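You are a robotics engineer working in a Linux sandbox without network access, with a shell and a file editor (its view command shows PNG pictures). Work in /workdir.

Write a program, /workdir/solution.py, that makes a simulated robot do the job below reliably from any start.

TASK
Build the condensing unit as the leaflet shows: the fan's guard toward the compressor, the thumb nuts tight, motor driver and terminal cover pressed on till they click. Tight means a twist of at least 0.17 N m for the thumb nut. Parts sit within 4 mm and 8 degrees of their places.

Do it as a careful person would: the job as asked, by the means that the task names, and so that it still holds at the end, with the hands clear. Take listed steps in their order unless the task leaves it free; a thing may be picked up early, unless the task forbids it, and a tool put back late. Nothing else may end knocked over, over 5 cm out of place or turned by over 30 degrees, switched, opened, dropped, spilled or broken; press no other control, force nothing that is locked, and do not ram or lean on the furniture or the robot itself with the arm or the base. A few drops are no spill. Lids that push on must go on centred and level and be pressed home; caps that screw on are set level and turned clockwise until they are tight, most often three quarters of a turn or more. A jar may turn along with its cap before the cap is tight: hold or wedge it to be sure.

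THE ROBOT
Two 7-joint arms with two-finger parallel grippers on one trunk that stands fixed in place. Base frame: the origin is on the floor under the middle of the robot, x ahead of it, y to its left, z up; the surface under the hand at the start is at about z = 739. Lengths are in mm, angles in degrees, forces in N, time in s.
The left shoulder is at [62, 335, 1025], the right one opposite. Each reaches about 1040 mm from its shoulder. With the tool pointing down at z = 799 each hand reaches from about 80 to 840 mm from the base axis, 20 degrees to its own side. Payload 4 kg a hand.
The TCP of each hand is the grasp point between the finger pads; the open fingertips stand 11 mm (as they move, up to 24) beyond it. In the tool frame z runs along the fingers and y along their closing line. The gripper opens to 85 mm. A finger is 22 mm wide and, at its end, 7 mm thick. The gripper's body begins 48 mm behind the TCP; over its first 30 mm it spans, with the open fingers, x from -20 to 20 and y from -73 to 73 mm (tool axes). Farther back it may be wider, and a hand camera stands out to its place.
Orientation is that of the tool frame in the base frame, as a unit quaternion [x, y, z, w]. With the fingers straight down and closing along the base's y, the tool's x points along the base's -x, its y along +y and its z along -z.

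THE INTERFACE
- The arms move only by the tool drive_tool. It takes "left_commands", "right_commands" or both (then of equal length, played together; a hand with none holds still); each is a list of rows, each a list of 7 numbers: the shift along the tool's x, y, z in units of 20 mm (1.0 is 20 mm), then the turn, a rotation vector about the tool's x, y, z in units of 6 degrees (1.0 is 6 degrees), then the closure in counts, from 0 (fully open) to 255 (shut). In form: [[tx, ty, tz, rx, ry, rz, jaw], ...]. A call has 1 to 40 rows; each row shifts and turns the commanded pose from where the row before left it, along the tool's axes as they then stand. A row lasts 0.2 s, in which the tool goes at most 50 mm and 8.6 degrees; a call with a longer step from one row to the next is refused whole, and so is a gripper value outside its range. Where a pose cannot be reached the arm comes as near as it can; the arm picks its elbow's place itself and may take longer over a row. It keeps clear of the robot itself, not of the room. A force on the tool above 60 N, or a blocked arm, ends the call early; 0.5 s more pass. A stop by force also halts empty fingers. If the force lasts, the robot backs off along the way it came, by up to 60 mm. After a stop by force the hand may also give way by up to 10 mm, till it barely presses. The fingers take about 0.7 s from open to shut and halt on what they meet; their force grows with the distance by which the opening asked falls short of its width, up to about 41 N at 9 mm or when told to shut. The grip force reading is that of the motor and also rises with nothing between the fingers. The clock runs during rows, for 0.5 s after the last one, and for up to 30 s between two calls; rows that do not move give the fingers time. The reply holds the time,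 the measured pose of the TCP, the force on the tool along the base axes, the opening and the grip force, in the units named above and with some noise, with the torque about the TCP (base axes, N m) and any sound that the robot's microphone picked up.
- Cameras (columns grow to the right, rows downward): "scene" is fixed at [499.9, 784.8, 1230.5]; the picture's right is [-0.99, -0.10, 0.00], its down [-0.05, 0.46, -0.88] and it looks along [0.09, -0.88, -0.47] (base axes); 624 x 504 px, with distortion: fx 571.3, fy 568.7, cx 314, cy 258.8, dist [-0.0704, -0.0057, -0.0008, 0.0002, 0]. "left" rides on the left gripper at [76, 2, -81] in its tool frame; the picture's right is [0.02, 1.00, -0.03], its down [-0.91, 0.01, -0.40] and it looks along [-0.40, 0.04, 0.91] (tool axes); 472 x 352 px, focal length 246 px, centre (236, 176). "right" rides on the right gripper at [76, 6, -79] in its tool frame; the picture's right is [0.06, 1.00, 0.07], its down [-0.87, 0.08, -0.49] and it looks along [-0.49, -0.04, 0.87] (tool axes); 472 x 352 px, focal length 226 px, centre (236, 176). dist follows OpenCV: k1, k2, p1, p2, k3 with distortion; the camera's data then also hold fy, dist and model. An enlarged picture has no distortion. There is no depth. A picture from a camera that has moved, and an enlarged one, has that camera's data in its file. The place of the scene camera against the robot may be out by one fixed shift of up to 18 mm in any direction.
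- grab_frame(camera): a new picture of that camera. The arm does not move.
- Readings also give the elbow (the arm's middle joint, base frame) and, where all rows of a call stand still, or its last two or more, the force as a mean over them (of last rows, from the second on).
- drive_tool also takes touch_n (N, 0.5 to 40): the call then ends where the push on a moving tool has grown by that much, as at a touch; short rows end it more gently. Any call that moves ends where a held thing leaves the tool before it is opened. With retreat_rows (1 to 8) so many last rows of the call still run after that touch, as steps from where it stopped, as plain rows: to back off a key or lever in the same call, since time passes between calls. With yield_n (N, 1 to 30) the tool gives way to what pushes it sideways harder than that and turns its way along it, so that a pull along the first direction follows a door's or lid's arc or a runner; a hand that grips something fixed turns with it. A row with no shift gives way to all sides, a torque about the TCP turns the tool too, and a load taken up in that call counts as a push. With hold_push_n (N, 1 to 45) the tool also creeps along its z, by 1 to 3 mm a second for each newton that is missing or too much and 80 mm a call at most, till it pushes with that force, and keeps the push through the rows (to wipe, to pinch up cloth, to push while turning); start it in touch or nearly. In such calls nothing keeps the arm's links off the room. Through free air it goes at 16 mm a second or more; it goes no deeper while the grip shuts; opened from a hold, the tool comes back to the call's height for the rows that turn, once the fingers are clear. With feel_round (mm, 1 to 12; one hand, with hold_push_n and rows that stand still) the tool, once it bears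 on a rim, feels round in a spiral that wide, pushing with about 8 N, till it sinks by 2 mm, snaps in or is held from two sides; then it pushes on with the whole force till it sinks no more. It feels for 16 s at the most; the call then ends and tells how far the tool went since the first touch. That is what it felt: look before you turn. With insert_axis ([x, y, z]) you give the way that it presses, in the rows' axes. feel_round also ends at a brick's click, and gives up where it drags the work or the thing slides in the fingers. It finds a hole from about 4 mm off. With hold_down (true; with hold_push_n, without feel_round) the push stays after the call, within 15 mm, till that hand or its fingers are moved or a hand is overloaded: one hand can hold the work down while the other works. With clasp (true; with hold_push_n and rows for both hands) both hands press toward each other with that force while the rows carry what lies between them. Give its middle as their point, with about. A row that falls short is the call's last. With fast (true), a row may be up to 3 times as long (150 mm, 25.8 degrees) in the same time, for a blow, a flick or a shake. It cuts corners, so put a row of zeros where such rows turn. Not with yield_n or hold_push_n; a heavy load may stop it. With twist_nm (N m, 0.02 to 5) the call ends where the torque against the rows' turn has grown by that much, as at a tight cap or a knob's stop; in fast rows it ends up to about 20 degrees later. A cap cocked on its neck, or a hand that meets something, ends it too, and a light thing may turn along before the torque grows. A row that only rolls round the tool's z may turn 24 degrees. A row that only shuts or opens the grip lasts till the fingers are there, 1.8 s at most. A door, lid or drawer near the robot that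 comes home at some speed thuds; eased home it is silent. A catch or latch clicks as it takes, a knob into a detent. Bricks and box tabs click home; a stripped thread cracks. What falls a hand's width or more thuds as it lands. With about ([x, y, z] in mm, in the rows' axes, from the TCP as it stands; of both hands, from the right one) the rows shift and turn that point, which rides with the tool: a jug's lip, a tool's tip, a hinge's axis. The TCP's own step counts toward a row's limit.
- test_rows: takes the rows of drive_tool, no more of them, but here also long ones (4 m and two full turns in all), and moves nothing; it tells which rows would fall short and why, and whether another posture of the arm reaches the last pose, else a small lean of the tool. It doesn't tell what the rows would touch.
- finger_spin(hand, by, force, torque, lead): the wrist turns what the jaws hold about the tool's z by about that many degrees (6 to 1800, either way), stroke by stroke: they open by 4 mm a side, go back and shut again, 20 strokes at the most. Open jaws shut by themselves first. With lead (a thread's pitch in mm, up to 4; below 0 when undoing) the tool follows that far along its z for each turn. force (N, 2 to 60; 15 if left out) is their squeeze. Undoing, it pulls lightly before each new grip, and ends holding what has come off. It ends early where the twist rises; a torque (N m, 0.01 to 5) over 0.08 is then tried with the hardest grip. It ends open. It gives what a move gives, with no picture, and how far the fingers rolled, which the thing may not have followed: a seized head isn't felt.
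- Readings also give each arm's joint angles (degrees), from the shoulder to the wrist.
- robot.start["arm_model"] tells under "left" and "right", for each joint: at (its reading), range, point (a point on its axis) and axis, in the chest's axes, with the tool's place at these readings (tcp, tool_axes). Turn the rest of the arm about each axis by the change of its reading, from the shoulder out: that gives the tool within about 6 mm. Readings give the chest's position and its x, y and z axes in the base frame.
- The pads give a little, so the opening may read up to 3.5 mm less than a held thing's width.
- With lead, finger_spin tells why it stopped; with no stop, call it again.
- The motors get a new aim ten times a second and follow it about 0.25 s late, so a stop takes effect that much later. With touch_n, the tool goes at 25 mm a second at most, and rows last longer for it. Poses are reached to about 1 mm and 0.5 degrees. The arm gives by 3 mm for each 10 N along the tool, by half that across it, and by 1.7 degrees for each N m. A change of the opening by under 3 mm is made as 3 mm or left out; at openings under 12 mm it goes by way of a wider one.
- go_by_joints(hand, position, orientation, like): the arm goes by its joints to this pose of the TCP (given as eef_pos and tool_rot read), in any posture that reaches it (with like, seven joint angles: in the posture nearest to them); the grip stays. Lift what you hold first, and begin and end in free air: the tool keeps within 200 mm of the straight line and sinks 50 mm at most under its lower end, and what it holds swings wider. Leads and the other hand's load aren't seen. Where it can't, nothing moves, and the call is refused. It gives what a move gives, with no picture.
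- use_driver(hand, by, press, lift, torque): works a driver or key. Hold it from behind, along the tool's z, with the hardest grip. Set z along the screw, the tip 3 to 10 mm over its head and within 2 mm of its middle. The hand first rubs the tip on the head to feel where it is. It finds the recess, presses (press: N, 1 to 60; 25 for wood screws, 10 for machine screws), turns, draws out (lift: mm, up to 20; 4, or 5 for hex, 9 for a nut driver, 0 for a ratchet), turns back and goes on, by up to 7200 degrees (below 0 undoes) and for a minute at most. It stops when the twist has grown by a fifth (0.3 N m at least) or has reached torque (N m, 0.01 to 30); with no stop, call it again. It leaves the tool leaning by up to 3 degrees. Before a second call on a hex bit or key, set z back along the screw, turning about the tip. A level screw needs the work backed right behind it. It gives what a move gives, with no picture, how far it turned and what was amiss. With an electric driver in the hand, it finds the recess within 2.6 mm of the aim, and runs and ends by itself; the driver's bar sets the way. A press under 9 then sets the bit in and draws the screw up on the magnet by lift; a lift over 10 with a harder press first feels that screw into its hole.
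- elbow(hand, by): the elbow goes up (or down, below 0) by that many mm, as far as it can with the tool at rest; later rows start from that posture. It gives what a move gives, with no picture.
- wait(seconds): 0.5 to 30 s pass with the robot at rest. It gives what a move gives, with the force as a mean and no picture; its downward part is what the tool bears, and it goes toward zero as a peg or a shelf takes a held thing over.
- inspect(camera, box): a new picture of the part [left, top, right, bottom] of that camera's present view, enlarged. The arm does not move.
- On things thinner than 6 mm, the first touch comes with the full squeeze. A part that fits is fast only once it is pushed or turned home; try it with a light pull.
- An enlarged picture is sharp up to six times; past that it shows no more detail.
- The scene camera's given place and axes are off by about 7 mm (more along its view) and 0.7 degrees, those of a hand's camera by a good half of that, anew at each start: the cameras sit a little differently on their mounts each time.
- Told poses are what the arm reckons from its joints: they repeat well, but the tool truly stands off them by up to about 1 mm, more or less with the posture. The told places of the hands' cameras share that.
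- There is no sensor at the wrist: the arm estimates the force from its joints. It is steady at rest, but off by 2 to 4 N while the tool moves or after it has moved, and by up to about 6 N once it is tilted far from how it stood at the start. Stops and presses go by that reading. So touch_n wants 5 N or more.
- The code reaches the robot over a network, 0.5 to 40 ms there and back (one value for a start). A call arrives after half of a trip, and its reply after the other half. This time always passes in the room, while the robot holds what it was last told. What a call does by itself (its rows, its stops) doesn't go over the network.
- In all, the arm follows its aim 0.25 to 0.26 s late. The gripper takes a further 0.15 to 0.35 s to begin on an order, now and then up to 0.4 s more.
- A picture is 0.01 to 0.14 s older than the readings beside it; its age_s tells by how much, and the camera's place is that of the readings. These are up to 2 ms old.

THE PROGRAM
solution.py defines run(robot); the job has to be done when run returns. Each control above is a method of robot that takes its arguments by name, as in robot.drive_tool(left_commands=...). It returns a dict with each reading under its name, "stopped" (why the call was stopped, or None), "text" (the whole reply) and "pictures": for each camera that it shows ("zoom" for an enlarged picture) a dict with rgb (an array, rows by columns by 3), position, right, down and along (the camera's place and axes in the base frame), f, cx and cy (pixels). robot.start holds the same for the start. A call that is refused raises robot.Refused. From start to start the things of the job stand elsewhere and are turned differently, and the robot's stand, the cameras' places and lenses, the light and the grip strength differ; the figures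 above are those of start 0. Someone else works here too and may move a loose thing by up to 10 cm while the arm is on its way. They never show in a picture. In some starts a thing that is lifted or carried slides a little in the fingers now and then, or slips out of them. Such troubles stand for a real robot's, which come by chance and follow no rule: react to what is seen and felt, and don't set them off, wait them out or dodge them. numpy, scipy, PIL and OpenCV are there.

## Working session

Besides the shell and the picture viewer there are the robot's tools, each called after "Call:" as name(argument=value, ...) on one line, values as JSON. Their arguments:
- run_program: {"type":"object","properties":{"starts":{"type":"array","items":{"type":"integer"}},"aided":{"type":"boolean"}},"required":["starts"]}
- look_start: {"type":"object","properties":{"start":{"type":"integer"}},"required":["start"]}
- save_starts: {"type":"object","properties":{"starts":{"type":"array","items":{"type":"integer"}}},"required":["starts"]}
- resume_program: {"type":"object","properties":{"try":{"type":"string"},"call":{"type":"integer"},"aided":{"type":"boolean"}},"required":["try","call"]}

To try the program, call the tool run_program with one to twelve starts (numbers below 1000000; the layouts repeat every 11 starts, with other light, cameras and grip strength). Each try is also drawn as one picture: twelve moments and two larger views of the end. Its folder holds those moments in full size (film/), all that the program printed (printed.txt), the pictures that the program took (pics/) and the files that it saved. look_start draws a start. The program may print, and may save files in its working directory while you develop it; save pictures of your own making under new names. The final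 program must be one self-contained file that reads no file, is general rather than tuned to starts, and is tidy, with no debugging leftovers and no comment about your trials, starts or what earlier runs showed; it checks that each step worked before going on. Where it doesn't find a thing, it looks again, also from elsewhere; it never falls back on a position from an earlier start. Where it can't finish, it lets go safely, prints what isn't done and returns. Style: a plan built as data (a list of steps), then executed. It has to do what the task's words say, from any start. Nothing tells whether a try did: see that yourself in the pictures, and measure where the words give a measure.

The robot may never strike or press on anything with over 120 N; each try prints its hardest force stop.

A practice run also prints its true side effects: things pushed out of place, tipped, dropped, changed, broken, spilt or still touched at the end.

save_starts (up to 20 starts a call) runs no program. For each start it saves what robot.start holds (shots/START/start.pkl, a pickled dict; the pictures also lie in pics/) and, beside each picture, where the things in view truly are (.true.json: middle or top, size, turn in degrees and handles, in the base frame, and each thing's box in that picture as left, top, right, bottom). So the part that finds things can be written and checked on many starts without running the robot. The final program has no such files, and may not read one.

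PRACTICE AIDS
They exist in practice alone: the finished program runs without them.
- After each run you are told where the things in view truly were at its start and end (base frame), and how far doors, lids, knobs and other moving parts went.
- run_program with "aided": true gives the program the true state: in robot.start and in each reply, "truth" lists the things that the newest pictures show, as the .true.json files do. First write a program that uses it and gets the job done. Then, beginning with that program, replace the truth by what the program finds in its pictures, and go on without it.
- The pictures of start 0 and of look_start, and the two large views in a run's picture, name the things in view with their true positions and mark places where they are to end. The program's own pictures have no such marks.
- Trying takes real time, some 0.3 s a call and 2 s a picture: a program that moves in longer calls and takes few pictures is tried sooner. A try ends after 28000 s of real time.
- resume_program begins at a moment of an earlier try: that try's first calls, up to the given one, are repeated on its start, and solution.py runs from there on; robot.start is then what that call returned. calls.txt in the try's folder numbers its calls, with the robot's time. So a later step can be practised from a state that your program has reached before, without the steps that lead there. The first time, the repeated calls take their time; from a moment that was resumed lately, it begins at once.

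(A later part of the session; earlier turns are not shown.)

```bash
cd /workdir && cat src/00_head.py src/01_dev.py src/10_geometry.py src/20_models.py
```

```text
"""Builds the condensing unit of the leaflet with two arms and their hand cameras.

Every part has a mesh, which is fitted to the edges in enlarged pictures: on the bench, in the hand and in its seat.
PLAN lists the steps; each one is checked by sight, touch or sound before the next begins.
Lengths are in mm and angles in degrees. Meshes and seats are drawn at one nominal size and scaled to what is seen.
"""
import itertools
from dataclasses import dataclass
from functools import lru_cache

import cv2
import numpy as np
from scipy.spatial import cKDTree
from scipy.spatial.transform import Rotation

UP = np.array([0.0, 0.0, 1.0])


class Trouble(Exception):
    """A step did not go as it should."""
import pickle, os, time  # DEV
np.set_printoptions(precision=2, suppress=True, linewidth=200)  # DEV
COUNT = [0, 0]  # DEV
def dev(*a): print(f"[{COUNT[1]}]", *[round(float(x), 2) if isinstance(x, (float, np.floating)) else x for x in a], flush=True)  # DEV
def snap(tag, views, items, others=()):  # DEV
    if not os.path.exists('printed.txt'): return  # DEV
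    os.makedirs('snaps', exist_ok=True); ims = []; COUNT[0] += 1  # DEV
    for v in views:  # DEV
        im = np.clip(255 * (v.rgb[:, :, ::-1] / 255) ** .8, 0, 255).astype(np.uint8).copy()  # DEV
        for mesh, T in items:  # DEV
            loc, n, rim = v.trace(mesh, T, others, 3)  # DEV
            for p, r in zip(np.rint(v.project(carry(T, loc))).astype(int), rim): im[p[1], p[0]] = (255, 0, 255) if r else (0, 220, 0)  # DEV
        cv2.putText(im, f'{COUNT[0]} [{COUNT[1]}] {tag}', (5, 15), 0, .5, (0, 0, 255), 1); ims.append(im)  # DEV
    cv2.imwrite(f'snaps/{COUNT[0]:03d}_{COUNT[1]}_{tag.replace(" ", "_")}.png', np.hstack(ims))  # DEV
class Spy:  # DEV
    def __init__(s, robot): s.robot = robot; s.start = robot.start; s.Refused = robot.Refused; s.log = open('log.txt', 'w'); s.truth = robot.start.get('truth')  # DEV
    def __getattr__(s, name):  # DEV
        def call(**k):  # DEV
            r = getattr(s.robot, name)(**k); COUNT[1] += 1; s.truth = r.get('truth')  # DEV
            a = k.get('hand') or k.get('camera') or ('left' if 'left_commands' in k else 'right')  # DEV
            extra = [l for l in r['text'].split('\n') if not l.startswith(('left_', 'right_', 'chest', 't:', 'left joints', 'right joints'))]  # DEV
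            print(COUNT[1], name, {x: (len(y) if x.endswith('commands') else y) for x, y in k.items()}, *[r.get(x) for x in ('t', a + '_eef_pos', a + '_ft_force', a + '_wrist_torque', a + '_finger_gap', a + '_finger_force', a + '_joint angles') if x in r], extra if name != 'inspect' else '', file=s.log, flush=True)  # DEV
            return r  # DEV
        return call  # DEV
def pack(v): return dict(frame=v.frame, f=v.f, centre=v.centre, png=cv2.imencode('.png', v.rgb.astype(np.uint8))[1], tool=v.covers[0][1])  # DEV


# ---------------------------------------------------------------- geometry

def pose(at=(0, 0, 0), yaw=0.0, pitch=0.0, roll=0.0):
    """A 4 x 4 frame: turned about z, then about its y, then about its x."""
    angles = np.radians([yaw, pitch, roll])
    (cz, cy, cx), (sz, sy, sx) = np.cos(angles), np.sin(angles)
    return np.array([[cz * cy, cz * sy * sx - sz * cx, cz * sy * cx + sz * sx, at[0]],
                     [sz * cy, sz * sy * sx + cz * cx, sz * sy * cx - cz * sx, at[1]],
                     [-sy, cy * sx, cy * cx, at[2]],
                     [0, 0, 0, 1.0]])


def twist(vector):
    """The frame of a shift (mm) and a rotation vector (degrees)."""
    frame = pose(vector[:3])
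    frame[:3, :3] = Rotation.from_rotvec(vector[3:6], degrees=True).as_matrix()
    return frame


def untwist(frame):
    return np.r_[frame[:3, 3], Rotation.from_matrix(frame[:3, :3]).as_rotvec(degrees=True)]


def inv(frame):
    return np.linalg.inv(frame)


def carry(frame, points):
    return np.asarray(points, float) @ frame[:3, :3].T + frame[:3, 3]


def sized(frame, scale):
    return frame * [scale, scale, scale, 1]


def raised(frame, by):
    return pose((0, 0, by)) @ frame


def unit(vectors):
    return vectors / (np.linalg.norm(vectors, axis=-1, keepdims=True) + 1e-12)


def norm(vector):
    return float(np.linalg.norm(vector))


def heading(vector):
    return float(np.degrees(np.arctan2(vector[1], vector[0])))


def wrap(angle, period=360.0):
    return (angle + period / 2) % period - period / 2


def tilt_of(frame):
    return float(np.degrees(np.arccos(np.clip(frame[2, 2], -1, 1))))


def lathe(profile, colours, frame=np.eye(4), sides=32):
    """A loft of circles; the profile lists (radius, height) from the bottom, round the outside, to the top."""
    a = np.linspace(0, 2 * np.pi, sides, endpoint=False)
    return carry(frame, [np.c_[r * np.cos(a), r * np.sin(a), np.full(sides, z)] for r, z in profile]), colours


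def oblong(profile, colours, frame=np.eye(4)):
    """A loft of rectangles; the profile lists (half length, half width, height)."""
    return carry(frame, [[(x, y, z), (-x, y, z), (-x, -y, z), (x, -y, z)] for x, y, z in profile]), colours


def block(x, y, bottom, top, colour, frame=np.eye(4)):
    return oblong([(0, 0, bottom), (x, y, bottom), (x, y, top), (0, 0, top)], colour, frame)


def bevelled(x, y, top, bevel, colour):
    def ring(a, b, cut, z):
        return [(sx * u, sy * v, z) for sx, sy in ((1, 1), (-1, 1), (-1, -1), (1, -1))
                for u, v in ((a, b - cut), (a - cut, b))[::sx * sy]]

    face = (x - bevel, y - bevel, 0.05)
    return np.array([ring(0, 0, 0, 0), ring(*face, 0), ring(x, y, bevel, bevel), ring(x, y, bevel, top - bevel),
                     ring(*face, top), ring(0, 0, 0, top)], float), colour


def prism(outline, bottom, top, colour, frame=np.eye(4)):
    outline = np.asarray(outline, float)
    middle = np.zeros_like(outline) + outline.mean(0)
    layers = [(middle, bottom), (outline, bottom), (outline, top), (middle, top)]
    return carry(frame, [np.c_[ring, np.full(len(ring), z)] for ring, z in layers]), colour


def tube(path, radius, colour):
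    """A round tube along a path of (x, z) points."""
    path = np.asarray(path, float)
    legs = unit(np.diff(path, axis=0))
    ways = np.r_[legs[:1], legs[:-1] + legs[1:], legs[-1:]]
    return np.array([lathe([(radius, 0)], colour, pose((x, 0, z), pitch=heading(way[::-1])), 20)[0][0]
                     for (x, z), way in zip(path, ways)]), colour


class Mesh:
    """Coloured four-sided faces and the edges between them, made from lofts."""

    def __init__(self, *lofts):
        quads, colours, edges, sides = [], [], [], []
        for rings, colour in lofts:
            bands, count = len(rings) - 1, rings.shape[1]
            names = colour.split()
            ahead = np.roll(rings, -1, 1)
            index = len(colours) + np.arange(bands * count).reshape(bands, count)
            quads.append(np.stack([rings[:-1], ahead[:-1], ahead[1:], rings[1:]], 2).reshape(-1, 4, 3))
            colours += [names[min(band, len(names) - 1)] for band in range(bands) for _ in range(count)]
            edges += [np.stack([rings[:-1], rings[1:]], 2), np.stack([rings[1:-1], ahead[1:-1]], 2)]
            sides += [np.stack([index, np.roll(index, 1, 1)], 2), np.stack([index[:-1], index[1:]], 2)]
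        self.quads = q = np.concatenate(quads)
        self.colours = np.array(colours)
        self.edges = np.concatenate([e.reshape(-1, 2, 3) for e in edges])
        self.sides = np.concatenate([s.reshape(-1, 2) for s in sides])
        spans = np.cross(q[:, 2] - q[:, 0], q[:, 3] - q[:, 1]) / 2
        self.normals, self.areas, self.centres = unit(spans), np.linalg.norm(spans, axis=1), q.mean(1)
        one, other = self.sides.T
        bent = (self.normals[one] * self.normals[other]).sum(1) < 0.8
        self.creased = bent | (self.colours[one] != self.colours[other])
        self.low, self.high = q.min((0, 1)), q.max((0, 1))
        self.corners = np.array(list(itertools.product(*zip(self.low, self.high))))
        self.middle = (self.low + self.high) / 2

    def facing(self, eye):
        return ((eye - self.centres) * self.normals).sum(1) > 0

    def scatter(self, count):
        """Points spread over the surface, and the faces that they lie on."""
        faces = np.searchsorted(np.cumsum(self.areas), (np.arange(count) + 0.5) / count * self.areas.sum())
        u, v = ((np.arange(count)[:, None] * step + 0.5) % 1 for step in (0.7548777, 0.5698403))
        a, b, c, d = self.quads[faces].transpose(1, 0, 2)
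        return (a + u * (b - a)) * (1 - v) + (d + u * (c - d)) * v, faces

    def hides(self, eye, points, margin=0.4):
        """Which points lie behind the surface as seen from the eye."""
        hidden = np.zeros(len(points), bool)
        rays = points - eye
        with np.errstate(divide="ignore", invalid="ignore"):
            spans = np.sort([(self.low - eye) / rays, (self.high - eye) / rays], axis=0)
        near = np.flatnonzero(np.maximum(spans[0].max(1), 0) < np.minimum(spans[1].min(1), 1))
        front = self.facing(eye)
        if len(near) and front.any():
            quads, normals, ways = self.quads[front] - eye, self.normals[front], unit(rays[near])
            walls = unit(np.cross(np.roll(quads, -1, 1), quads)).astype(np.float32)
            inside = np.ones((len(near), len(quads)), bool)
            for k in range(4):
                inside &= ways.astype(np.float32) @ walls[:, k].T >= -1e-7
            ray, face = np.nonzero(inside)
            depth = (quads[face, 0] * normals[face]).sum(1) / np.minimum((ways[ray] * normals[face]).sum(1), -1e-9)
            hidden[near[ray[depth < np.linalg.norm(rays[near[ray]], axis=1) - margin]]] = True
        return hidden

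    def outline(self, eye, spacing):
        """Evenly spaced places (edge, share of its length) on the creases and the silhouette."""
        one, other = self.facing(eye)[self.sides.T]
        edges = np.flatnonzero((one != other) | (self.creased & one))
        lengths = np.linalg.norm(np.diff(self.edges[edges], axis=1)[:, 0], axis=1)
        ends = np.cumsum(lengths)
        along = np.arange(spacing / 2, lengths.sum(), spacing)
        k = np.searchsorted(ends, along)
        return edges[k], 1 - (ends[k] - along) / lengths[k], (one != other)[edges[k]]


# ---------------------------------------------------------------- the parts and the hand

COMPRESSOR_SEAT = pose((78, 18, 28))
FEET = [pose(yaw=angle) @ pose((62, 0, 0)) for angle in (120, 0, 240)]
STUDS = [(COMPRESSOR_SEAT @ foot)[:2, 3] for foot in FEET]
SLOT = pose((-75, 20, 0))
RING = pose((-22, -68, 0))


def port(x, y, top, neck):
    return lathe([(5, top - 12 - neck), (5, top - 14), (7.6, top - 12), (7.6, top), (5.7, top), (4.5, top - 1.3),
                  (4.5, top - 10), (0, top - 10)], "copper", pose((x, y, 0)), 24)


def pan_mesh():
    def cup(bore, frame):
        return lathe([(bore + 3, 12), (bore + 3, 32), (bore + 1.3, 32), (bore, 29), (bore, 12), (bore - 1, 12)],
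                     "grey", frame)

    def walls(x, y, top, colour, frame):
        shape = [(4, 12), (3, 12), (3, top - 0.3), (1.5, top), (0, top - 3), (0, 12), (-1, 12)]
        return oblong([(x + out, y + out, z) for out, z in shape], colour, frame)

    studs = [lathe([(3.95, 12), (3.95, 41.4), (2.75, 43), (0, 43)], "grey", pose((x, y, 0)), 16) for x, y in STUDS]
    return Mesh(bevelled(160, 100, 12, 2.6, "white"), *studs,
                cup(11.7, pose((-109, 80, 0))), cup(11.7, pose((-109, -40, 0))), cup(20.8, RING),
                walls(13.3, 46.8, 30, "grey", SLOT), walls(35.5, 13.5, 20, "black", pose((112, -76, 0))),
                block(40, 8, 11, 12.1, "blue", pose((-100, -86, 0))))


def compressor_mesh():
    eyes = [lathe([(4.5, 0), (11.7, 0), (11.7, 4), (4.5, 4), (4.5, 0), (5, 0)], "black", foot, 24) for foot in FEET]
    legs = [prism([(-47, -19.1), (-5.5, -10.1), (-5.5, 10.1), (-47, 19.1)], 0, 4, "black", foot) for foot in FEET]
    return Mesh(*eyes, *legs, port(-16, 8, 114, 22),
                lathe([(0, 2), (27.9, 2), (27.9, 67), (28.4, 68.3), (28.4, 73), (25, 82), (0, 83)], "black"),
                lathe([(9, 80), (9, 91.2), (8, 92.2), (0, 92.2)], "yellow", pose((11, -6, 0))),
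                lathe([(0, 18), (4, 18), (11.3, 24), (11.3, 66), (4, 72), (4, 82), (5, 82), (5, 87.3), (4, 88.3),
                       (0, 88.3)], "black black black black copper blue", pose((20, 34.6, 0)), 24))


def driver_mesh():
    fins = [block(0.7, 12, 37, 50, "grey", pose((x, 0, 0))) for x in np.linspace(-32.3, 32.3, 12)]
    return Mesh(bevelled(35, 13, 34, 2, "blue"), block(33, 12, 34, 37, "grey"),
                block(25, 13.1, 13.8, 27.2, "white"), *fins)


def condenser_mesh():
    headers = [lathe([(0, 0), (11, 0), (11, 116), (7.6, 116), (7.6, 130), (5.7, 130), (4.5, 128.7), (4.5, 120),
                      (0, 120)], "grey grey grey copper", pose((0, y, 0)), 24) for y in (-60, 60)]
    return Mesh(*headers, block(8.9, 55, 24.5, 113.6, "grey"))


def pipe_mesh(span, radius, length, colour):
    bend = [(span / 2 - 16.4 * t * t, 34 - 16.4 * (1 - t) ** 2) for t in np.linspace(0, 1, 7)]
    half = [(span / 2, 0), *bend]
    return Mesh(tube([(-x, z) for x, z in half] + half[::-1], 3.95, "copper"),
                lathe([(3.95, -length - 7), (radius, -length), (radius, length), (3.95, length + 7)], colour,
                      pose((0, 0, 34), pitch=90), 24))


@dataclass(eq=False)
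class Kind:
    """A kind of thing, and how it is taken."""
    name: str
    mesh: Mesh
    period: float           # the turn after which it looks the same, 0 if it is round
    width: float = 0        # between the pads
    grip: float = 0         # height of the middle of the grip
    depth: float = 0        # lowest height of the fingertips
    bearings: tuple = (0,)  # where the hand's camera may be, seen from the part
    leans: tuple = (0,)     # sideways leans of the hand that the grip allows
    pegs: tuple = ((0, 0, 0),)  # the points that have to meet the seat

    def __post_init__(self):
        self.points = self.mesh.scatter(int(min(self.mesh.areas.sum() / 14, 7000)))[0]

    @property
    def turns(self):
        return [pose(yaw=yaw) for yaw in np.arange(0, 360, self.period or 15)]


PAN = Kind("base pan", pan_mesh(), 360)
BOARD = Kind("parts board", Mesh(block(90, 120, 0, 15, "wood")), 180)
MOUNT = Kind("mount", Mesh(lathe([(4.5, 0), (14, 0), (14, 5), (12.5, 8), (14, 11), (14, 16), (4.5, 16), (4.5, 0)],
                                 "black")), 0, width=27, grip=11, depth=3)
NUT = Kind("thumb nut", Mesh(lathe([(4, 0), (7, 0), (7, 5), (11.4, 5), (11.4, 15), (10.4, 16), (4, 16), (4, 0)],
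                                   "yellow")), 0, width=23, grip=12, depth=4)
COVER = Kind("terminal cover", Mesh(lathe([(0, 0), (12.65, 0), (12.65, 16.8), (11.45, 18), (0, 18)], "yellow")), 0,
             width=25.3, grip=13, depth=6)
COMPRESSOR = Kind("compressor", compressor_mesh(), 360, width=56, grip=66, depth=52,
                  bearings=(15, 30, 45, 60, 75, 90, 105, 195, 210, 225, 240, 255, 270, 285),
                  pegs=tuple(foot[:3, 3] for foot in FEET))
DRIVER = Kind("motor driver", driver_mesh(), 180, width=26, grip=30, depth=16, pegs=((-35, 0, 0), (35, 0, 0)))
FAN = Kind("fan", Mesh(block(12.5, 46, 0, 92, "black")), 360, width=25, grip=78, depth=60, bearings=(90, 270),
           pegs=((0, -46, 0), (0, 46, 0)))
RECEIVER = Kind("receiver", Mesh(lathe([(0, 0), (20, 0), (20, 89), (16, 100), (5, 106)], "red"), port(0, 0, 130, 12)),
                0, width=40, grip=84, depth=72)
CONDENSER = Kind("condenser", condenser_mesh(), 180, width=18, grip=107, depth=95, bearings=(90,),
                 pegs=((0, -60, 0), (0, 60, 0)))
LIQUID_PIPE = Kind("liquid pipe", pipe_mesh(91.4, 10.9, 20, "black"), 180, width=21, grip=34, depth=20,
                   leans=(0, -12, 12, -24, 24), pegs=((-45.7, 0, 0), (45.7, 0, 0)))
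DISCHARGE_PIPE = Kind("discharge pipe", pipe_mesh(179.3, 8.9, 28, "copper"), 180, width=17.5, grip=34, depth=20,
                      leans=(0, -12, 12, -24, 24), pegs=((-89.65, 0, 0), (89.65, 0, 0)))

WIDE = 85.0


def fingertip(gap):
    """How far the fingertips stand beyond the TCP; they swing on links."""
    return np.sqrt(57.5 ** 2 - (gap / 2 - 5.5) ** 2) - 32.8


def pads_mesh(gap):
    tip, arc = fingertip(gap), np.radians(np.linspace(0, 90, 5))
    half = [(11, tip - 37.5), *zip(6.1 + 4.9 * np.cos(arc), tip - 4.9 + 4.9 * np.sin(arc))]
    outline = half + [(-x, z) for x, z in half[::-1]]
    rings = [np.array([(x, -gap / 2 - y, z) for x, z in outline]) for y in (0.1, 2.05, 6.7)]
    rings = [0 * rings[0] + rings[0].mean(0), *rings, 0 * rings[-1] + rings[-1].mean(0)]
    return Mesh(*[(carry(pose(yaw=yaw), rings), "black black grey") for yaw in (0, 180)])


@lru_cache(maxsize=None)
def fingers_mesh(gap, pads=True):
    """What the fingers hide from the hand's camera."""
    tip, y, lofts = fingertip(gap), gap / 2, []
    for side in (pose(), pose(yaw=180)):
        links = [(y + 1, tip - 40), (5, -85), (75, -90), (y + 33, tip - 46), (y + 10, tip - 37)]
        lofts += [block(8, 4, tip - 45, tip - 5, "black", side @ pose((0, y + 10.6, 0))),
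                  prism(links, -16, 16, "black", side @ pose(yaw=90, roll=90))]
        if pads:
            lofts.append(block(12, 4.2, tip - 38, tip + 0.8, "black", side @ pose((0, y + 3.4, 0))))
    return Mesh(*lofts)


def hand_boxes(gap):
    """Boxes round the half of the hand with y above 0, as their low and high corners."""
    tip, y = fingertip(gap), gap / 2
    return np.array([[(-11, y, tip - 38), (11, y + 7, tip + 1)],
                     [(-7, y + 7, tip - 38), (7, y + 14, tip - 5)],
                     [(-14, y + 1, tip - 50), (14, y + 16, tip - 37)],
                     [(-15, y, tip - 60), (15, y + 33, tip - 43)],
                     [(-18, y / 2 + 4, -60), (18, y / 2 + 50, tip - 60)],
                     [(-20, 0, -95), (20, 30, -48)],
                     [(-16, 0, -95), (16, y / 4 + 63, -58)],
                     [(-56, 0, -122), (0, 22, -82)],
                     [(30, 0, -128), (106, 21, -76)],
                     [(0, 0, -170), (74, 48, -140)],
                     [(-42, 0, -330), (42, 42, -95)]]).transpose(1, 0, 2)


def hand_clearance(tool, gap, points):
    """The least distance from the hand to any of the points, up to 40 mm."""
    local = carry(inv(tool), points)
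    local[:, 1] = np.abs(local[:, 1])
    local = local[(local[:, 2] < 65) & (local[:, 1] < 115) & (np.abs(local[:, 0] - 25) < 120), None]
    low, high = hand_boxes(gap)
    outside = np.maximum(np.maximum(low - local, local - high), 0)
    return float(np.sqrt((outside ** 2).sum(2).min(initial=1600)))
```

```bash
cd /workdir && cat src/30_view.py src/35_fit.py src/37_colour.py
```

```text
# ---------------------------------------------------------------- pictures

class View:
    """A picture, its camera's frame, and the (mesh, frame) pairs that rode in front of that camera."""

    def __init__(self, picture, correction=np.eye(4), covers=()):
        frame = pose(picture["position"])
        axes = np.array([picture["right"], picture["down"], picture["along"]]).T
        frame[:3, :3] = Rotation.from_matrix(axes).as_matrix()
        self.frame = frame @ correction
        self.f = picture["f"]
        self.centre = np.array([picture["cx"], picture["cy"]]) - 0.5
        self.rgb = np.asarray(picture["rgb"], np.float32)
        self.size = np.array(self.rgb.shape[1::-1])
        self.covers = list(covers)
        self.maps = {}

    @property
    def eye(self):
        return self.frame[:3, 3]

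    def depth(self, points):
        return np.maximum((points - self.eye) @ self.frame[:3, 2], 1.0)

    def project(self, points):
        local = (points - self.eye) @ self.frame[:3, :3]
        return self.centre + self.f * local[..., :2] / np.maximum(local[..., 2:], 1.0)

    def rays(self, pixels):
        flat = (np.asarray(pixels, float) - self.centre) / self.f
        return flat @ self.frame[:3, :2].T + self.frame[:3, 2]

    def on_level(self, pixels, z):
        rays = self.rays(pixels)
        return self.eye + rays * (z - self.eye[2]) / np.minimum(rays[..., 2:], -1e-3)

    def holds(self, pixels, border=3):
        return ((pixels >= border) & (pixels <= self.size - 1 - border)).all(-1)

    def shows(self, points, solids):
        shown = self.holds(self.project(points))
        for mesh, frame in [*solids, *self.covers]:
            back = inv(frame)
            shown[shown] = ~mesh.hides(carry(back, self.eye), carry(back, points[shown]))
        return shown

    def trace(self, mesh, frame, others=(), spacing=5.0):
        """The visible edge points of a mesh: own coordinates, normals in the picture, silhouette or not."""
        step = spacing * self.depth(carry(frame, mesh.middle)) / self.f
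        edges, share, rim = mesh.outline(carry(inv(frame), self.eye), max(step, 0.4))
        start, end = mesh.edges[edges].transpose(1, 0, 2)
        local = start + (end - start) * share[:, None]
        points = carry(frame, local)
        way = self.project(carry(frame, local + 0.1 * unit(end - start))) - self.project(points)
        keep = self.shows(points, [(mesh, frame), *others])
        keep &= np.linalg.norm(way, axis=1) > 0.02 * self.f / self.depth(points)
        self.traced = edges[keep], share[keep]  # DEV
        return local[keep], unit(way[keep])[:, ::-1] * [1, -1], rim[keep]

    def steps(self, pixels, normals, reach):
        """The colour steps along each normal: their offsets (px) and heights, 0 where there is none."""
        offsets = np.arange(-reach - 2, reach + 3)
        line = pixels[:, None] + offsets[:, None] * normals[:, None]
        aside = normals[:, None, ::-1] * [1, -1]
        profile = sum(cv2.remap(self.rgb, (line + k * aside).astype(np.float32), None, cv2.INTER_LINEAR,
                                borderMode=cv2.BORDER_REPLICATE) for k in (-2, -1, 0, 1, 2)) / 5
        slope = np.linalg.norm(profile[:, 2:] - profile[:, :-2], axis=2)
        before, here, after = slope[:, :-2], slope[:, 1:-1], slope[:, 2:]
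        peak = (here >= before) & (here > after)
        shift = 0.5 * (before - after) / np.minimum(before - 2 * here + after, -1e-6)
        return offsets[2:-2] + shift * peak, here * peak / (40 + profile[:, 2:-2].mean(2)) * 140

    def match(self, points, normals, doubt):
        """Pairs edge points with steps about `doubt` mm away: planes through the eye, and their weights."""
        pixels = self.project(points)
        spread = np.maximum(doubt * self.f / self.depth(points), 1.0)[:, None]
        offsets, heights = self.steps(pixels, normals, int(min(2.5 * spread.max(), 60)) + 1)
        trust = np.maximum(heights - 7, 0) / (heights + 25)
        best = np.arange(len(points)), (trust * np.exp(-0.5 * (offsets / spread) ** 2)).argmax(1)
        found = pixels + offsets[best][:, None] * normals
        planes = unit(np.cross(self.rays(found), self.rays(found + normals[:, ::-1] * [1, -1])))
        return planes, trust[best]

    def edge_map(self, blur):
        """For eight directions, how clear an edge lies within about `blur` px of each pixel."""
        blur = int(np.clip(round(blur), 1, 12))
        if blur not in self.maps:
            smooth = cv2.GaussianBlur(self.rgb, (0, 0), 0.8)
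            gx, gy = (cv2.Sobel(smooth, -1, *d) / 4 for d in ((1, 0), (0, 1)))
            xx, yy, xy = (gx * gx).sum(2), (gy * gy).sum(2), (gx * gy).sum(2)
            height = np.sqrt(xx + yy) / (40 + smooth.mean(2)) * 140
            trust = np.maximum(height - 6, 0) / (height + 30)
            double = np.arctan2(2 * xy, xx - yy)
            disc = cv2.getStructuringElement(cv2.MORPH_ELLIPSE, (blur | 1, blur | 1))
            layers = [trust * np.maximum(np.cos(double - k * np.float32(np.pi / 4)), 0) ** 3 for k in range(8)]
            layers = np.array([cv2.GaussianBlur(cv2.dilate(layer, disc), (0, 0), blur / 2) for layer in layers])
            self.maps[blur] = (layers - 0.7 * layers.mean(0)).astype(np.float16)
        return self.maps[blur]


def seek(mesh, frames, views, others, radius, step):
    """Slides the mesh over the level from each frame; gives (score, frame) for each, the best first."""
    line = np.arange(-np.ceil(radius / step), np.ceil(radius / step) + 1) * step
    shifts = np.array([(x, y, 0) for x in line for y in line if np.hypot(x, y) <= radius + step])
    found = []
    for frame in frames:
        scores, weight = np.zeros(len(shifts)), 20.0
        for view in views:
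            blur = step * view.f / view.depth(carry(frame, mesh.middle))
            local, normals, rim = view.trace(mesh, frame, others, 6)
            pixels = np.rint(view.project(carry(frame, local) + shifts[:, None])).astype(int)
            u, v = np.clip(pixels, 0, view.size - 1).transpose(2, 0, 1)
            ways = np.rint(np.arctan2(normals[:, 1], normals[:, 0]) * 8 / np.pi).astype(int) % 8
            weights = np.where(rim, 1, 0.5)
            scores += (view.edge_map(blur)[ways, v, u] * view.holds(pixels)) @ weights
            weight += weights.sum()
        found.append((scores.max() / weight, pose(shifts[scores.argmax()]) @ frame))
    return sorted(found, key=lambda pair: -pair[0])


def fit(mesh, frame, views, others, slack, doubts=(1.5, 1, 0.6, 0.4, 0.3), pivot=None):
    """Moves a mesh onto the edges in the views.

    slack is how far it is likely to be off in shift (3), turn (3) and size (percent), in the pivot's frame.
    """
    pivot = pose(frame[:3, 3]) if pivot is None else pivot
    stiffness = np.diag(1 / np.maximum(slack, 1e-3) ** 2)
    rest, moved = inv(pivot) @ frame, np.zeros(7)
    for doubt in doubts:
        traces = [(view, *view.trace(mesh, frame, others)) for view in views]
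        for _ in range(2):
            normal, pull = stiffness.copy(), stiffness @ moved
            for view, local, normals, rim in traces:
                if len(local):
                    points = carry(frame, local)
                    planes, trust = view.match(points, normals, doubt)
                    misses = ((points - view.eye) * planes).sum(1)
                    noise = np.hypot(0.5 * view.depth(points) / view.f, 0.08)
                    weights = trust * np.where(rim, 0.2, 0.1) / noise ** 2
                    weights /= (1 + (misses / np.maximum(1.5 * noise, doubt / 1.5)) ** 2) ** 2
                    planes, arms = planes @ pivot[:3, :3], carry(inv(pivot), points) - moved[:3]
                    slopes = np.c_[planes, np.radians(np.cross(arms, planes)), (arms * planes).sum(1) / 100]
                    normal += slopes.T @ (slopes * weights[:, None])
                    pull += slopes.T @ (misses * weights)
            moved -= np.linalg.solve(normal, pull)
            frame = pivot @ sized(twist(moved), 1 + moved[6] / 100) @ rest
    return frame


def support(mesh, frame, views, others):
    """The share of the mesh's visible edges that the views show where they should be."""
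    hits, total = 0.0, 5.0
    for view in views:
        local, normals, rim = view.trace(mesh, frame, others, 4)
        if len(local):
            points = carry(frame, local)
            offsets, heights = view.steps(view.project(points), normals, 5)
            near = np.abs(offsets) < 0.6 + 0.3 * (view.f / view.depth(points))[:, None]
            weights = np.where(rim, 1, 0.4)
            hits += weights @ (near & (heights > 11)).any(1)
            total += weights.sum()
    return hits / total


def scale_of(frame):
    return norm(frame[:3, 0])


def rigid(frame):
    return sized(frame, 1 / scale_of(frame))


# ---------------------------------------------------------------- searching by colour

TINTS = {"black": 0, "white": 1, "grey": 1, "red": 2, "blue": 3, "yellow": 4, "copper": 4, "wood": 5}


def ramp(values, low, high):
    return np.clip((values - low) / (high - low), 0, 1)


def covered(view, solids):
    """The pixels that lie on or beside these solids."""
    mask = np.zeros(view.rgb.shape[:2], np.uint8)
    for mesh, frame in solids:
        for quad in view.project(carry(frame, mesh.quads)):
            cv2.fillConvexPoly(mask, np.rint(quad).astype(np.int32), 1)
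    return cv2.dilate(mask, np.ones((5, 5), np.uint8)) > 0


def tints(view, level):
    """How well each pixel fits each of the TINTS, judged against the wood of the bench; last, whether it counts."""
    rgb = cv2.GaussianBlur(view.rgb, (0, 0), 0.6)
    hue, saturation, value = cv2.split(cv2.cvtColor(rgb / 255, cv2.COLOR_RGB2HSV))
    free = ~covered(view, view.covers)
    wood = free & (hue < 75) & (saturation > 0.2) & (value > 0.35)
    light, depth = (np.median(x[wood]) for x in (value, saturation)) if wood.mean() > 0.02 else (0.8, 0.4)
    black = ramp(value / light, 0.7, 0.5) * ramp(saturation * value / (depth * light), 0.5, 0.3)
    white = ramp(saturation / depth, 0.7, 0.45) * ramp(value / light, 0.5, 0.8)
    red = ramp(np.abs(wrap(hue)), 22, 14) * ramp(saturation, 0.5, 0.65) * (1 - black)
    blue = ramp(np.abs(hue - 225), 45, 30) * ramp(saturation, 0.15, 0.35)
    window = int(60 * view.f / (view.eye[2] - level)) | 1
    ratios = np.log((rgb + 20) / (cv2.medianBlur(view.rgb.astype(np.uint8), min(window, 99)) + 20.0))
    odd = ramp(np.maximum(np.ptp(ratios, axis=2), ratios.mean(2)), 0.1, 0.25) * (1 - np.maximum(black, blue))
    wood = ramp(saturation / depth, 0.35, 0.6) * (1 - np.max([black, red, blue], 0))
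    return (np.dstack([black, white, red, blue, odd, wood * (1 - 0.4 * odd), free]) * free[..., None]).astype("f4")


class ColourMap:
    """The colours that several views show in layers over the bench, without the things that are known."""
    CELL, LAYER, RIM = 5.0, 10.0, 48

    def __init__(self, views, level, low, high):
        self.views, self.level, self.low = views, level, np.asarray(low, float)
        self.x, self.y = np.meshgrid(*(np.arange(a, b, self.CELL) for a, b in zip(low, high)), indexing="ij")
        self.maps = [tints(view, level) for view in views]
        self.layers = {}

    def blank(self, solids):
        for view, maps in zip(self.views, self.maps):
            maps[covered(view, solids) & (maps[..., 6] > 0)] = (0, 0, 0, 0, 0, 0.7, 0.3)
        self.layers = {}

    def layer(self, k):
        """Each tint as a mean over the views; wood, which shows that a place is empty, as their most."""
        if k not in self.layers:
            points = np.dstack([self.x, self.y, np.full_like(self.x, self.level + k * self.LAYER)])
            sums, wood = 0, 0
            for view, maps in zip(self.views, self.maps):
                seen = cv2.remap(maps, view.project(points).astype("f4"), None, cv2.INTER_LINEAR)
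                sums = sums + seen * unit(view.eye - points)[..., 2:].astype("f4") ** 3
                wood = np.maximum(wood, seen[..., 5])
            shares = np.dstack([sums[..., :5] / (sums[..., 6:] + 0.02), wood]).transpose(2, 0, 1)
            self.layers[k] = np.pad(shares, [(0, 0), (self.RIM, self.RIM), (self.RIM, self.RIM)])
        return self.layers[k]

    def mean(self, tint, points):
        """For each cell, the mean of a tint over points that are given from that cell."""
        rows, columns = self.x.shape
        cells = np.rint(points / (self.CELL, self.CELL, self.LAYER)).astype(int) + (self.RIM, self.RIM, 0)
        return sum(self.layer(k)[tint, i:i + rows, j:j + columns] for i, j, k in cells) / len(cells)

    @staticmethod
    def probes(mesh, stance):
        """What a part shows from above, as (tint, points, weight); last the wood round it."""
        points, faces = mesh.scatter(1500)
        eyes = carry(inv(stance), [(0, 0, 500), (250, 0, 500), (-250, 0, 500), (0, 250, 500), (0, -250, 500)])
        weights = sum(np.maximum(mesh.normals[faces] @ unit(eye), 0) * ~mesh.hides(eye, points) for eye in eyes)
        points, colours = carry(stance, points), np.array([TINTS[name] for name in mesh.colours[faces]])
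        probes, steps = [], (np.arange(24) + 0.5) / 24
        for tint in set(colours[weights > 0]):
            shares = np.cumsum(weights * (colours == tint)) / weights.sum()
            probes.append((tint, points[np.searchsorted(shares, steps * shares[-1])], shares[-1] ** 0.7))
        wider = (points[:, None, :2] + lathe([(9, 0)], "", sides=8)[0][0, :, :2]).reshape(-1, 2)
        hull = cv2.convexHull(wider.astype("f4"))[:, 0]
        hull = np.r_[hull, hull[:1]]
        along = np.r_[0, np.cumsum(np.linalg.norm(np.diff(hull, axis=0), axis=1))]
        rim = [np.interp(steps * along[-1], along, column) for column in hull.T]
        return probes + [(TINTS["wood"], np.c_[rim[0], rim[1], np.full(24, points[:, 2].mean())], 1.5)]

    def candidates(self, kind, stance, count):
        """The frames in which a part's colours fit best, as (score, frame), the best first."""
        probes = self.probes(kind.mesh, stance)
        radius = np.linalg.norm(probes[-1][1][:, :2], axis=1).max()
        period = kind.period if abs(rigid(stance)[2, 2]) > 0.99 else 360
        yaws = np.arange(0, period or 1, np.clip(900 // radius, 6, 30))
        scores = np.ones((len(yaws), *self.x.shape), "f4")
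        for (score, yaw), (tint, points, weight) in itertools.product(zip(scores, yaws), probes):
            score *= (0.1 + 0.9 * self.mean(tint, carry(pose(yaw=yaw), points))) ** np.float32(weight)
        best, found = scores.max(0), []
        for _ in range(count):
            i, j = np.unravel_index(best.argmax(), best.shape)
            at = (self.x[i, j], self.y[i, j], self.level)
            found.append((best[i, j], pose(at, yaws[scores[:, i, j].argmax()]) @ stance))
            cv2.circle(best, (int(j), int(i)), int(max(radius / 3, 20) / self.CELL), 0, -1)
        return found
```

```bash
cd /workdir && cat src/40_arm.py src/50_bench.py src/60_grips.py
```

```text
# ---------------------------------------------------------------- an arm

def pointing(at, bearing, tilt=0.0, lean=0.0):
    """The tool pointing down with its camera toward the bearing; tilt swings the fingers that way too."""
    return pose(at, bearing, roll=lean) @ pose(pitch=-tilt, roll=180)


class Arm:
    """One arm with its gripper and its camera."""

    def __init__(self, robot, name):
        self.robot, self.name = robot, name
        self.side = 1 if name == "left" else -1
        model = robot.start["arm_model"][name]
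        joints = np.array([*model["point"], model["tcp"]])
        self.shoulder = np.r_[joints[0, :2], joints[1, 2]] + robot.start["chest position"]
        self.upper, self.fore, self.hand = (norm(joints[k + 2] - joints[k]) for k in (1, 3, 5))
        self.longest = self.upper + self.fore - 9
        self.home = pointing(self.shoulder + (330, 130 * self.side, 0), 20 * self.side)
        self.opening = WIDE
        self.load, self.hold = None, np.eye(4)
        self.note(robot.start)
        picture = self.robot.grab_frame(camera=name)["pictures"][name]
        self.lens = View(picture)
        self.mount = inv(self.tool) @ self.lens.frame
        self.correction = np.eye(4)

    def note(self, reply):
        self.reply = reply
        self.tool = pose(reply[self.name + "_eef_pos"])
        self.tool[:3, :3] = Rotation.from_quat(reply[self.name + "_tool_rot"]).as_matrix()
        self.gap = reply[self.name + "_finger_gap"]
        self.force = np.array(reply[self.name + "_ft_force"])
        self.torque = np.array(reply[self.name + "_wrist_torque"])
        if self.load:
            self.load.frame = self.tool @ self.hold
        return reply

    def take(self, thing):
        """From now on the thing rides with the tool."""
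        self.load, self.hold = thing, inv(self.tool) @ thing.frame

    def vantage(self, place, height=300.0):
        """A tool frame from which the camera looks down on a place, past the fingers."""
        way = (place - self.shoulder) * (1, 1, 0)
        out = np.clip(norm(way) - 0.4 * height, 450, 800)
        at = self.shoulder * (1, 1, 0) + out * unit(way) + (place[2] + height) * UP
        return pointing(at, heading(way), 38)

    def wrist(self, tools):
        return tools[..., :3, 3] - self.hand * tools[..., :3, 2] - self.shoulder

    def posture(self, tools):
        """The joint angles that give these tool frames with the elbow up."""
        tools = np.reshape(tools, (-1, 4, 4))
        wrist = self.wrist(tools)
        span = np.linalg.norm(wrist, axis=1)
        bend = np.arccos(np.clip((span ** 2 - self.upper ** 2 - self.fore ** 2) / (2 * self.upper * self.fore), -1, 1))
        turn = np.arctan2(wrist[:, 1], wrist[:, 0])
        dip = np.arccos(wrist[:, 2] / span) - np.arctan2(np.sin(bend), self.upper / self.fore + np.cos(bend))
        m = Rotation.from_euler("ZY", np.c_[turn, dip + bend]).inv().as_matrix() @ tools[:, :3, :3]
        angles = np.c_[-turn, dip, 0 * dip, bend, np.arctan2(m[:, 1, 2], m[:, 0, 2]),
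                       np.arccos(np.clip(m[:, 2, 2], -1, 1)), np.arctan2(-m[:, 2, 1], m[:, 2, 0])]
        return np.degrees(angles) * self.side ** np.arange(1, 8)

    def strain(self, tools):
        """How awkward each tool frame is: 0 if easy, infinite if out of reach."""
        _, _, _, bend, swivel, wrist, roll = np.abs(self.posture(tools)).T
        strain = np.maximum(36 - bend, 0) / 6 + np.maximum(25 - wrist, 0) / 6 + (roll / 110) ** 2
        able = (bend > 18) & (bend < 140) & (wrist > 10) & (wrist < 114) & (roll < 160) & (swivel < 120)
        return np.where(able, strain, np.inf)

    def within_reach(self, tool):
        """The tool frame, drawn toward the shoulder if it is too far out."""
        wrist = self.wrist(tool)
        excess = max(norm(wrist[:2]) - np.sqrt(self.longest ** 2 - wrist[2] ** 2) + 1, 0)
        return pose(-excess * unit(wrist * (1, 1, 0))) @ tool

    def swing(self, start, goal):
        """Tool frames from start to goal; the wrist goes straight and rolls the way that its range allows."""
        ends = [self.wrist(start), self.wrist(goal)]
        bearings = [heading(tool[:3, 0]) for tool in (start, goal)]
        first, last = (heading(end) + wrap(bearing - heading(end)) for end, bearing in zip(ends, bearings))
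        base = pose(yaw=-first) @ start
        tilting = untwist(inv(base) @ pose(yaw=-last) @ goal) * (0, 0, 0, 1, 1, 1)
        count = int(norm(ends[1] - ends[0]) / 35 + (abs(last - first) + norm(tilting)) / 8) + 1
        tools = []
        for t in np.linspace(0, 1, count + 1)[1:]:
            tool = pose(yaw=first + t * (last - first)) @ base @ twist(t * tilting)
            tool[:3, 3] = self.shoulder + ends[0] + t * (ends[1] - ends[0]) + self.hand * tool[:3, 2]
            tool[2, 3] = start[2, 3] + t * (goal[2, 3] - start[2, 3])
            tools.append(tool)
        return tools

    def row(self, step=np.zeros(6)):
        return [float(x) for x in (*step[:3] / 20, *step[3:] / 6, np.clip(3 * (WIDE - self.opening), 0, 255))]

    def drive(self, rows, **options):
        for first in range(0, len(rows), 40):
            self.note(self.robot.drive_tool(**{self.name + "_commands": rows[first:first + 40]}, **options))
            if self.reply["stopped"]:
                return False
        return True

    def move(self, *tools, pace=40.0, rest=0, **options):
        """Goes through the tool frames at `pace` mm a row; tells whether it got through without a stop."""
        rows, here = [], self.tool
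        for tool in tools:
            whole, start = untwist(inv(here) @ tool), here
            count = int(max(norm(whole[:3]) / pace, norm(whole[3:]) / min(8.3, pace))) + 1
            for k in range(count):
                there = start @ twist(whole * (k + 1) / count)
                rows.append(self.row(untwist(inv(here) @ there)))
                here = there
        return self.drive(rows + [self.row()] * rest, **options)

    def rest(self, rows=2):
        self.drive([self.row()] * rows)

    def set_opening(self, opening):
        self.opening = float(np.clip(opening, 0, WIDE))
        self.rest(2)

    def unwind(self):
        """Goes home by the joints, which leaves the elbow up and the wrist in the middle of its range."""
        self.note(self.robot.go_by_joints(
            hand=self.name, position=self.home[:3, 3].tolist(), like=self.posture(self.home)[0].tolist(),
            orientation=Rotation.from_matrix(self.home[:3, :3]).as_quat().tolist()))

    def look(self, points=None, margin=8.0):
        """A view enlarged round the points, or the camera's whole view."""
        self.lens.frame = self.tool @ self.mount @ self.correction
        size = self.lens.size
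        middle = half = size / 2
        if points is not None:
            pixels = self.lens.project(points)
            border = margin * self.lens.f / self.lens.depth(points).mean()
            low, high = np.clip([pixels.min(0) - border, pixels.max(0) + border], 0, size)
            half = half * max(((high - low) / size).max(), 1 / 6)
            middle = np.clip((low + high) / 2, half, size - half)
        box = np.rint([*middle - half, *middle + half]).astype(int).tolist()
        picture = self.robot.inspect(camera=self.name, box=box)["pictures"]["zoom"]
        return View(picture, self.correction, [(fingers_mesh(round(self.gap)), self.tool)])

    def look_at_pads(self):
        """Views of the two finger pads, in the tool's frame."""
        corners = np.array(list(itertools.product((-11, 11), (self.gap / 2, self.gap / 2 + 7), (-27, 12))))
        views = [self.look(carry(self.tool, corners * (1, side, 1)), 10) for side in (-1, 1)]
        for view in views:
            view.frame = inv(self.tool) @ view.frame
            view.covers = [(fingers_mesh(round(self.gap), pads=False), np.eye(4))]
        return views

    def calibrate(self, views):
        """Finds how the camera really sits on the hand, from where it sees the finger pads."""
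        pads, camera = pads_mesh(self.gap), self.mount
        best = 0.6, np.eye(4)
        for shift in itertools.product((0, -5, 5), repeat=3):
            seen = camera @ pose(shift) @ inv(camera)
            seen = fit(pads, seen, views, [], (6, 6, 6, 0.3, 0.3, 0.3, 0), (4, 3, 2, 1.5, 1), camera)
            seen = fit(pads, seen, views, [], (3, 3, 3, 2, 2, 2, 0), (1, 0.5, 0.3, 0.2, 0.1), camera)
            best = max(best, (support(pads, seen, views, []), seen), key=lambda pair: pair[0])
            if best[0] > 0.88:
                break
        self.correction = inv(camera) @ inv(best[1]) @ camera
        dev("calibration", self.name, best[0], untwist(self.correction))  # DEV
        snap("pads", views[:2], [(pads, best[1])])  # DEV


# ---------------------------------------------------------------- what stands on the bench

@dataclass(eq=False)
class Thing:
    kind: Kind
    frame: np.ndarray       # with the scale
    built: bool = False     # part of the unit

    @property
    def at(self):
        return self.frame[:3, 3]

    @property
    def points(self):
        return carry(self.frame, self.kind.points)

    @property
    def corners(self):
        return carry(self.frame, self.kind.mesh.corners)


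class Bench:
    """Where everything is, and how the arms get about among it."""

    def __init__(self, robot):
        self.arms = [Arm(robot, name) for name in ("left", "right")]
        self.level, self.scale = 739.0, 1.0
        self.things = []

    def first(self, kind):
        return next(thing for thing in self.things if thing.kind is kind)

    def solids(self, *but):
        return [(thing.kind.mesh, thing.frame) for thing in self.things if thing not in but]

    def obstacles(self, *but):
        return np.concatenate([[(0, 0, self.level)]] + [thing.points for thing in self.things if thing not in but])

    def around(self, place, *but):
        """The obstacles that rise above a place, as far round it as the hand extends."""
        points = self.obstacles(*but)
        return points[(np.linalg.norm(points[:, :2] - place[:2], axis=1) < 220) & (points[:, 2] > place[2] + 1.5)]

    def shift(self, thing, frame):
        """Notes a thing's new frame; the pan takes along what is built on it."""
        change = frame @ inv(thing.frame)
        for other in self.things:
            if other is thing or (other.built and thing.kind is PAN):
                other.frame = change @ other.frame

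    def route(self, arm, goal):
        """Tool frames up, across and down to the goal, over everything near the way."""
        start = arm.tool
        across = np.array([start, *arm.swing(start, goal)])
        body = np.array([(x, y, fingertip(arm.gap)) for x in (-11, 11) for y in (-50, 50)])
        if arm.load:
            body = np.r_[body, carry(inv(start), arm.load.corners)]
        hang = max(-(body @ tool[2, :3]).min() for tool in across)
        points = self.obstacles(arm.load)
        near = cKDTree(across[:, :2, 3]).query(points[:, :2])[0] < 170
        height = points[near, 2].max(initial=self.level) + hang + 25
        up, down = ([arm.within_reach(raised(tool, rise)) for rise in np.linspace(0, max(height - tool[2, 3], 0), 4)]
                    for tool in (start, goal))
        return [*up[1:], *arm.swing(up[-1], down[-1]), *down[2:0:-1], goal]

    def travel(self, arm, goal):
        for other in self.arms:
            if other is not arm:
                self.park(other)
        if not arm.move(*self.route(arm, goal), rest=2):
            raise Trouble(f"the {arm.name} arm was stopped on its way")

    def park(self, arm):
        if norm(arm.tool[:3, 3] - arm.home[:3, 3]) > 20:
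            arm.move(*self.route(arm, arm.home))

    def sight(self, arm, thing, spots=(), radius=6.0):
        """Measures a standing thing near where it was, most closely at the spots; tells whether it is there."""
        mesh, others = thing.kind.mesh, self.solids(thing)
        views = [arm.look(thing.corners, radius + 3)]
        yaws = np.degrees(np.array([0, -1, 1, -2, 2]) * 1.5 / norm(mesh.high[:2])) if thing.kind.period else [0]
        frame = seek(mesh, [thing.frame @ pose(yaw=yaw) for yaw in yaws], views, others, radius, 1.0)[0][1]
        frame = fit(mesh, frame, views, others, (3, 3, 0, 0, 0, 3, 0))
        share = support(mesh, frame, views, others)
        if len(spots) and share > 0.5:
            spots = carry(frame, spots)
            close = [arm.look(spot[None], 24) for spot in spots]
            rough = frame  # DEV
            frame = fit(mesh, frame, close, others, (0.3, 0.3, 0, 0, 0, 0.1, 0), (0.8, 0.5, 0.3), pose(spots.mean(0)))
            dev("  close", carry(frame @ inv(rough), spots.mean(0)) - spots.mean(0), support(mesh, frame, close, others)); views += close  # DEV
        dev("sight", thing.kind.name, frame[:3, 3], heading(frame[:, 0]), "moved", untwist(inv(rigid(thing.frame)) @ rigid(frame))[[0, 1, 5]], "support", share)  # DEV
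        snap(thing.kind.name, views, [(mesh, frame)], others)  # DEV
        if share > 0.5:
            self.shift(thing, frame)
        return share > 0.5

    def sight_load(self, arm):
        """Measures how a thing lies in the fingers; tells whether it is there."""
        thing = arm.load
        mesh, others = thing.kind.mesh, self.solids(thing)
        views = [arm.look(thing.corners, 3)]
        pivot = arm.tool @ pose((0, 0, fingertip(arm.gap) - 8))
        frame = fit(mesh, thing.frame, views, others, (2, 0.5, 0.5, 0.5, 1.5, 1.5, 0), pivot=pivot)
        share = support(mesh, frame, views, others)
        dev("in hand", thing.kind.name, untwist(inv(pivot) @ frame @ inv(thing.frame) @ pivot), "support", share)  # DEV
        snap("held", views, [(mesh, frame)], others)  # DEV
        if share > 0.5:
            thing.frame = frame
            arm.take(thing)
        return share > 0.5


# ---------------------------------------------------------------- choosing a grip

TILTS = (0, 6, 12, 18, 24, 30, 36, 42, 48)


def grip_on(kind, scale, bearing, tilt, lean=0.0):
    """The tool's frame on a part that stands at the origin."""
    sine, cosine = np.sin(np.radians(abs(tilt))), np.cos(np.radians(tilt))
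    beyond = ((kind.grip - kind.depth) * scale - 6.1 * sine - 4.9 * (1 - cosine)) / cosine
    back = fingertip(kind.width * scale) - min(beyond, 22)
    return pointing((0, 0, kind.grip * scale), bearing, tilt, lean) @ pose((0, 0, -back))


def lookout(tool, rise):
    """Where the hand waits and looks before it goes down to the tool frame."""
    return raised(tool, rise) @ pose((0, 0, -45))


@dataclass
class Grip:
    cost: float
    arm: Arm
    take: np.ndarray    # the tool's frame on the thing
    turn: np.ndarray    # how the thing will be turned on its seat


def best_turn(arm, kind, frame, hold, rise, gap, points):
    """Of the turns that leave a part looking the same, the one that suits the hand best; and its cost."""
    turns = kind.turns
    tools = np.array([rigid(frame) @ turn @ hold for turn in turns])
    strains = np.maximum(arm.strain(tools), arm.strain(raised(tools, rise)))
    best = np.inf, turns[0]
    for k in np.argsort(strains):
        if strains[k] >= best[0]:
            break
        room = min(hand_clearance(tool, gap, points) for tool in (tools[k], raised(tools[k], rise),
                                                                  lookout(tools[k], rise)))
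        cost = strains[k] + (max(14 - room, 0) / 4) ** 2
        if room > 1.5 and cost < best[0]:
            best = cost, turns[k]
    return best


def choose_grip(bench, thing, seat, entry, tilts=TILTS):
    """The arm and the grip that suit both the taking and the seating best, or None."""
    kind, best = thing.kind, None
    width = kind.width * bench.scale
    here, there = (bench.around(frame[:3, 3], thing) for frame in (thing.frame, seat))
    for tilt, lean, bearing, arm in itertools.product(tilts, kind.leans, kind.bearings, bench.arms):
        cost = (abs(tilt) + 1.5 * abs(lean)) / 8
        limit = best.cost if best else np.inf
        hold = grip_on(kind, bench.scale, bearing, tilt, lean)
        if cost < limit:
            putting, second = best_turn(arm, kind, seat, hold, entry + 10, width + 8, there)
            if cost + putting < limit:
                taking, first = best_turn(arm, kind, thing.frame, hold, 25, width + 16, here)
                if cost + putting + taking < limit:
                    best = Grip(cost + putting + taking, arm, first @ hold, second @ inv(first))
                    best.note = (arm.name, tilt, lean, bearing, round(float(taking), 1), round(float(putting), 1))  # DEV
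    dev("grip", kind.name, best and best.note)  # DEV
    return best
```

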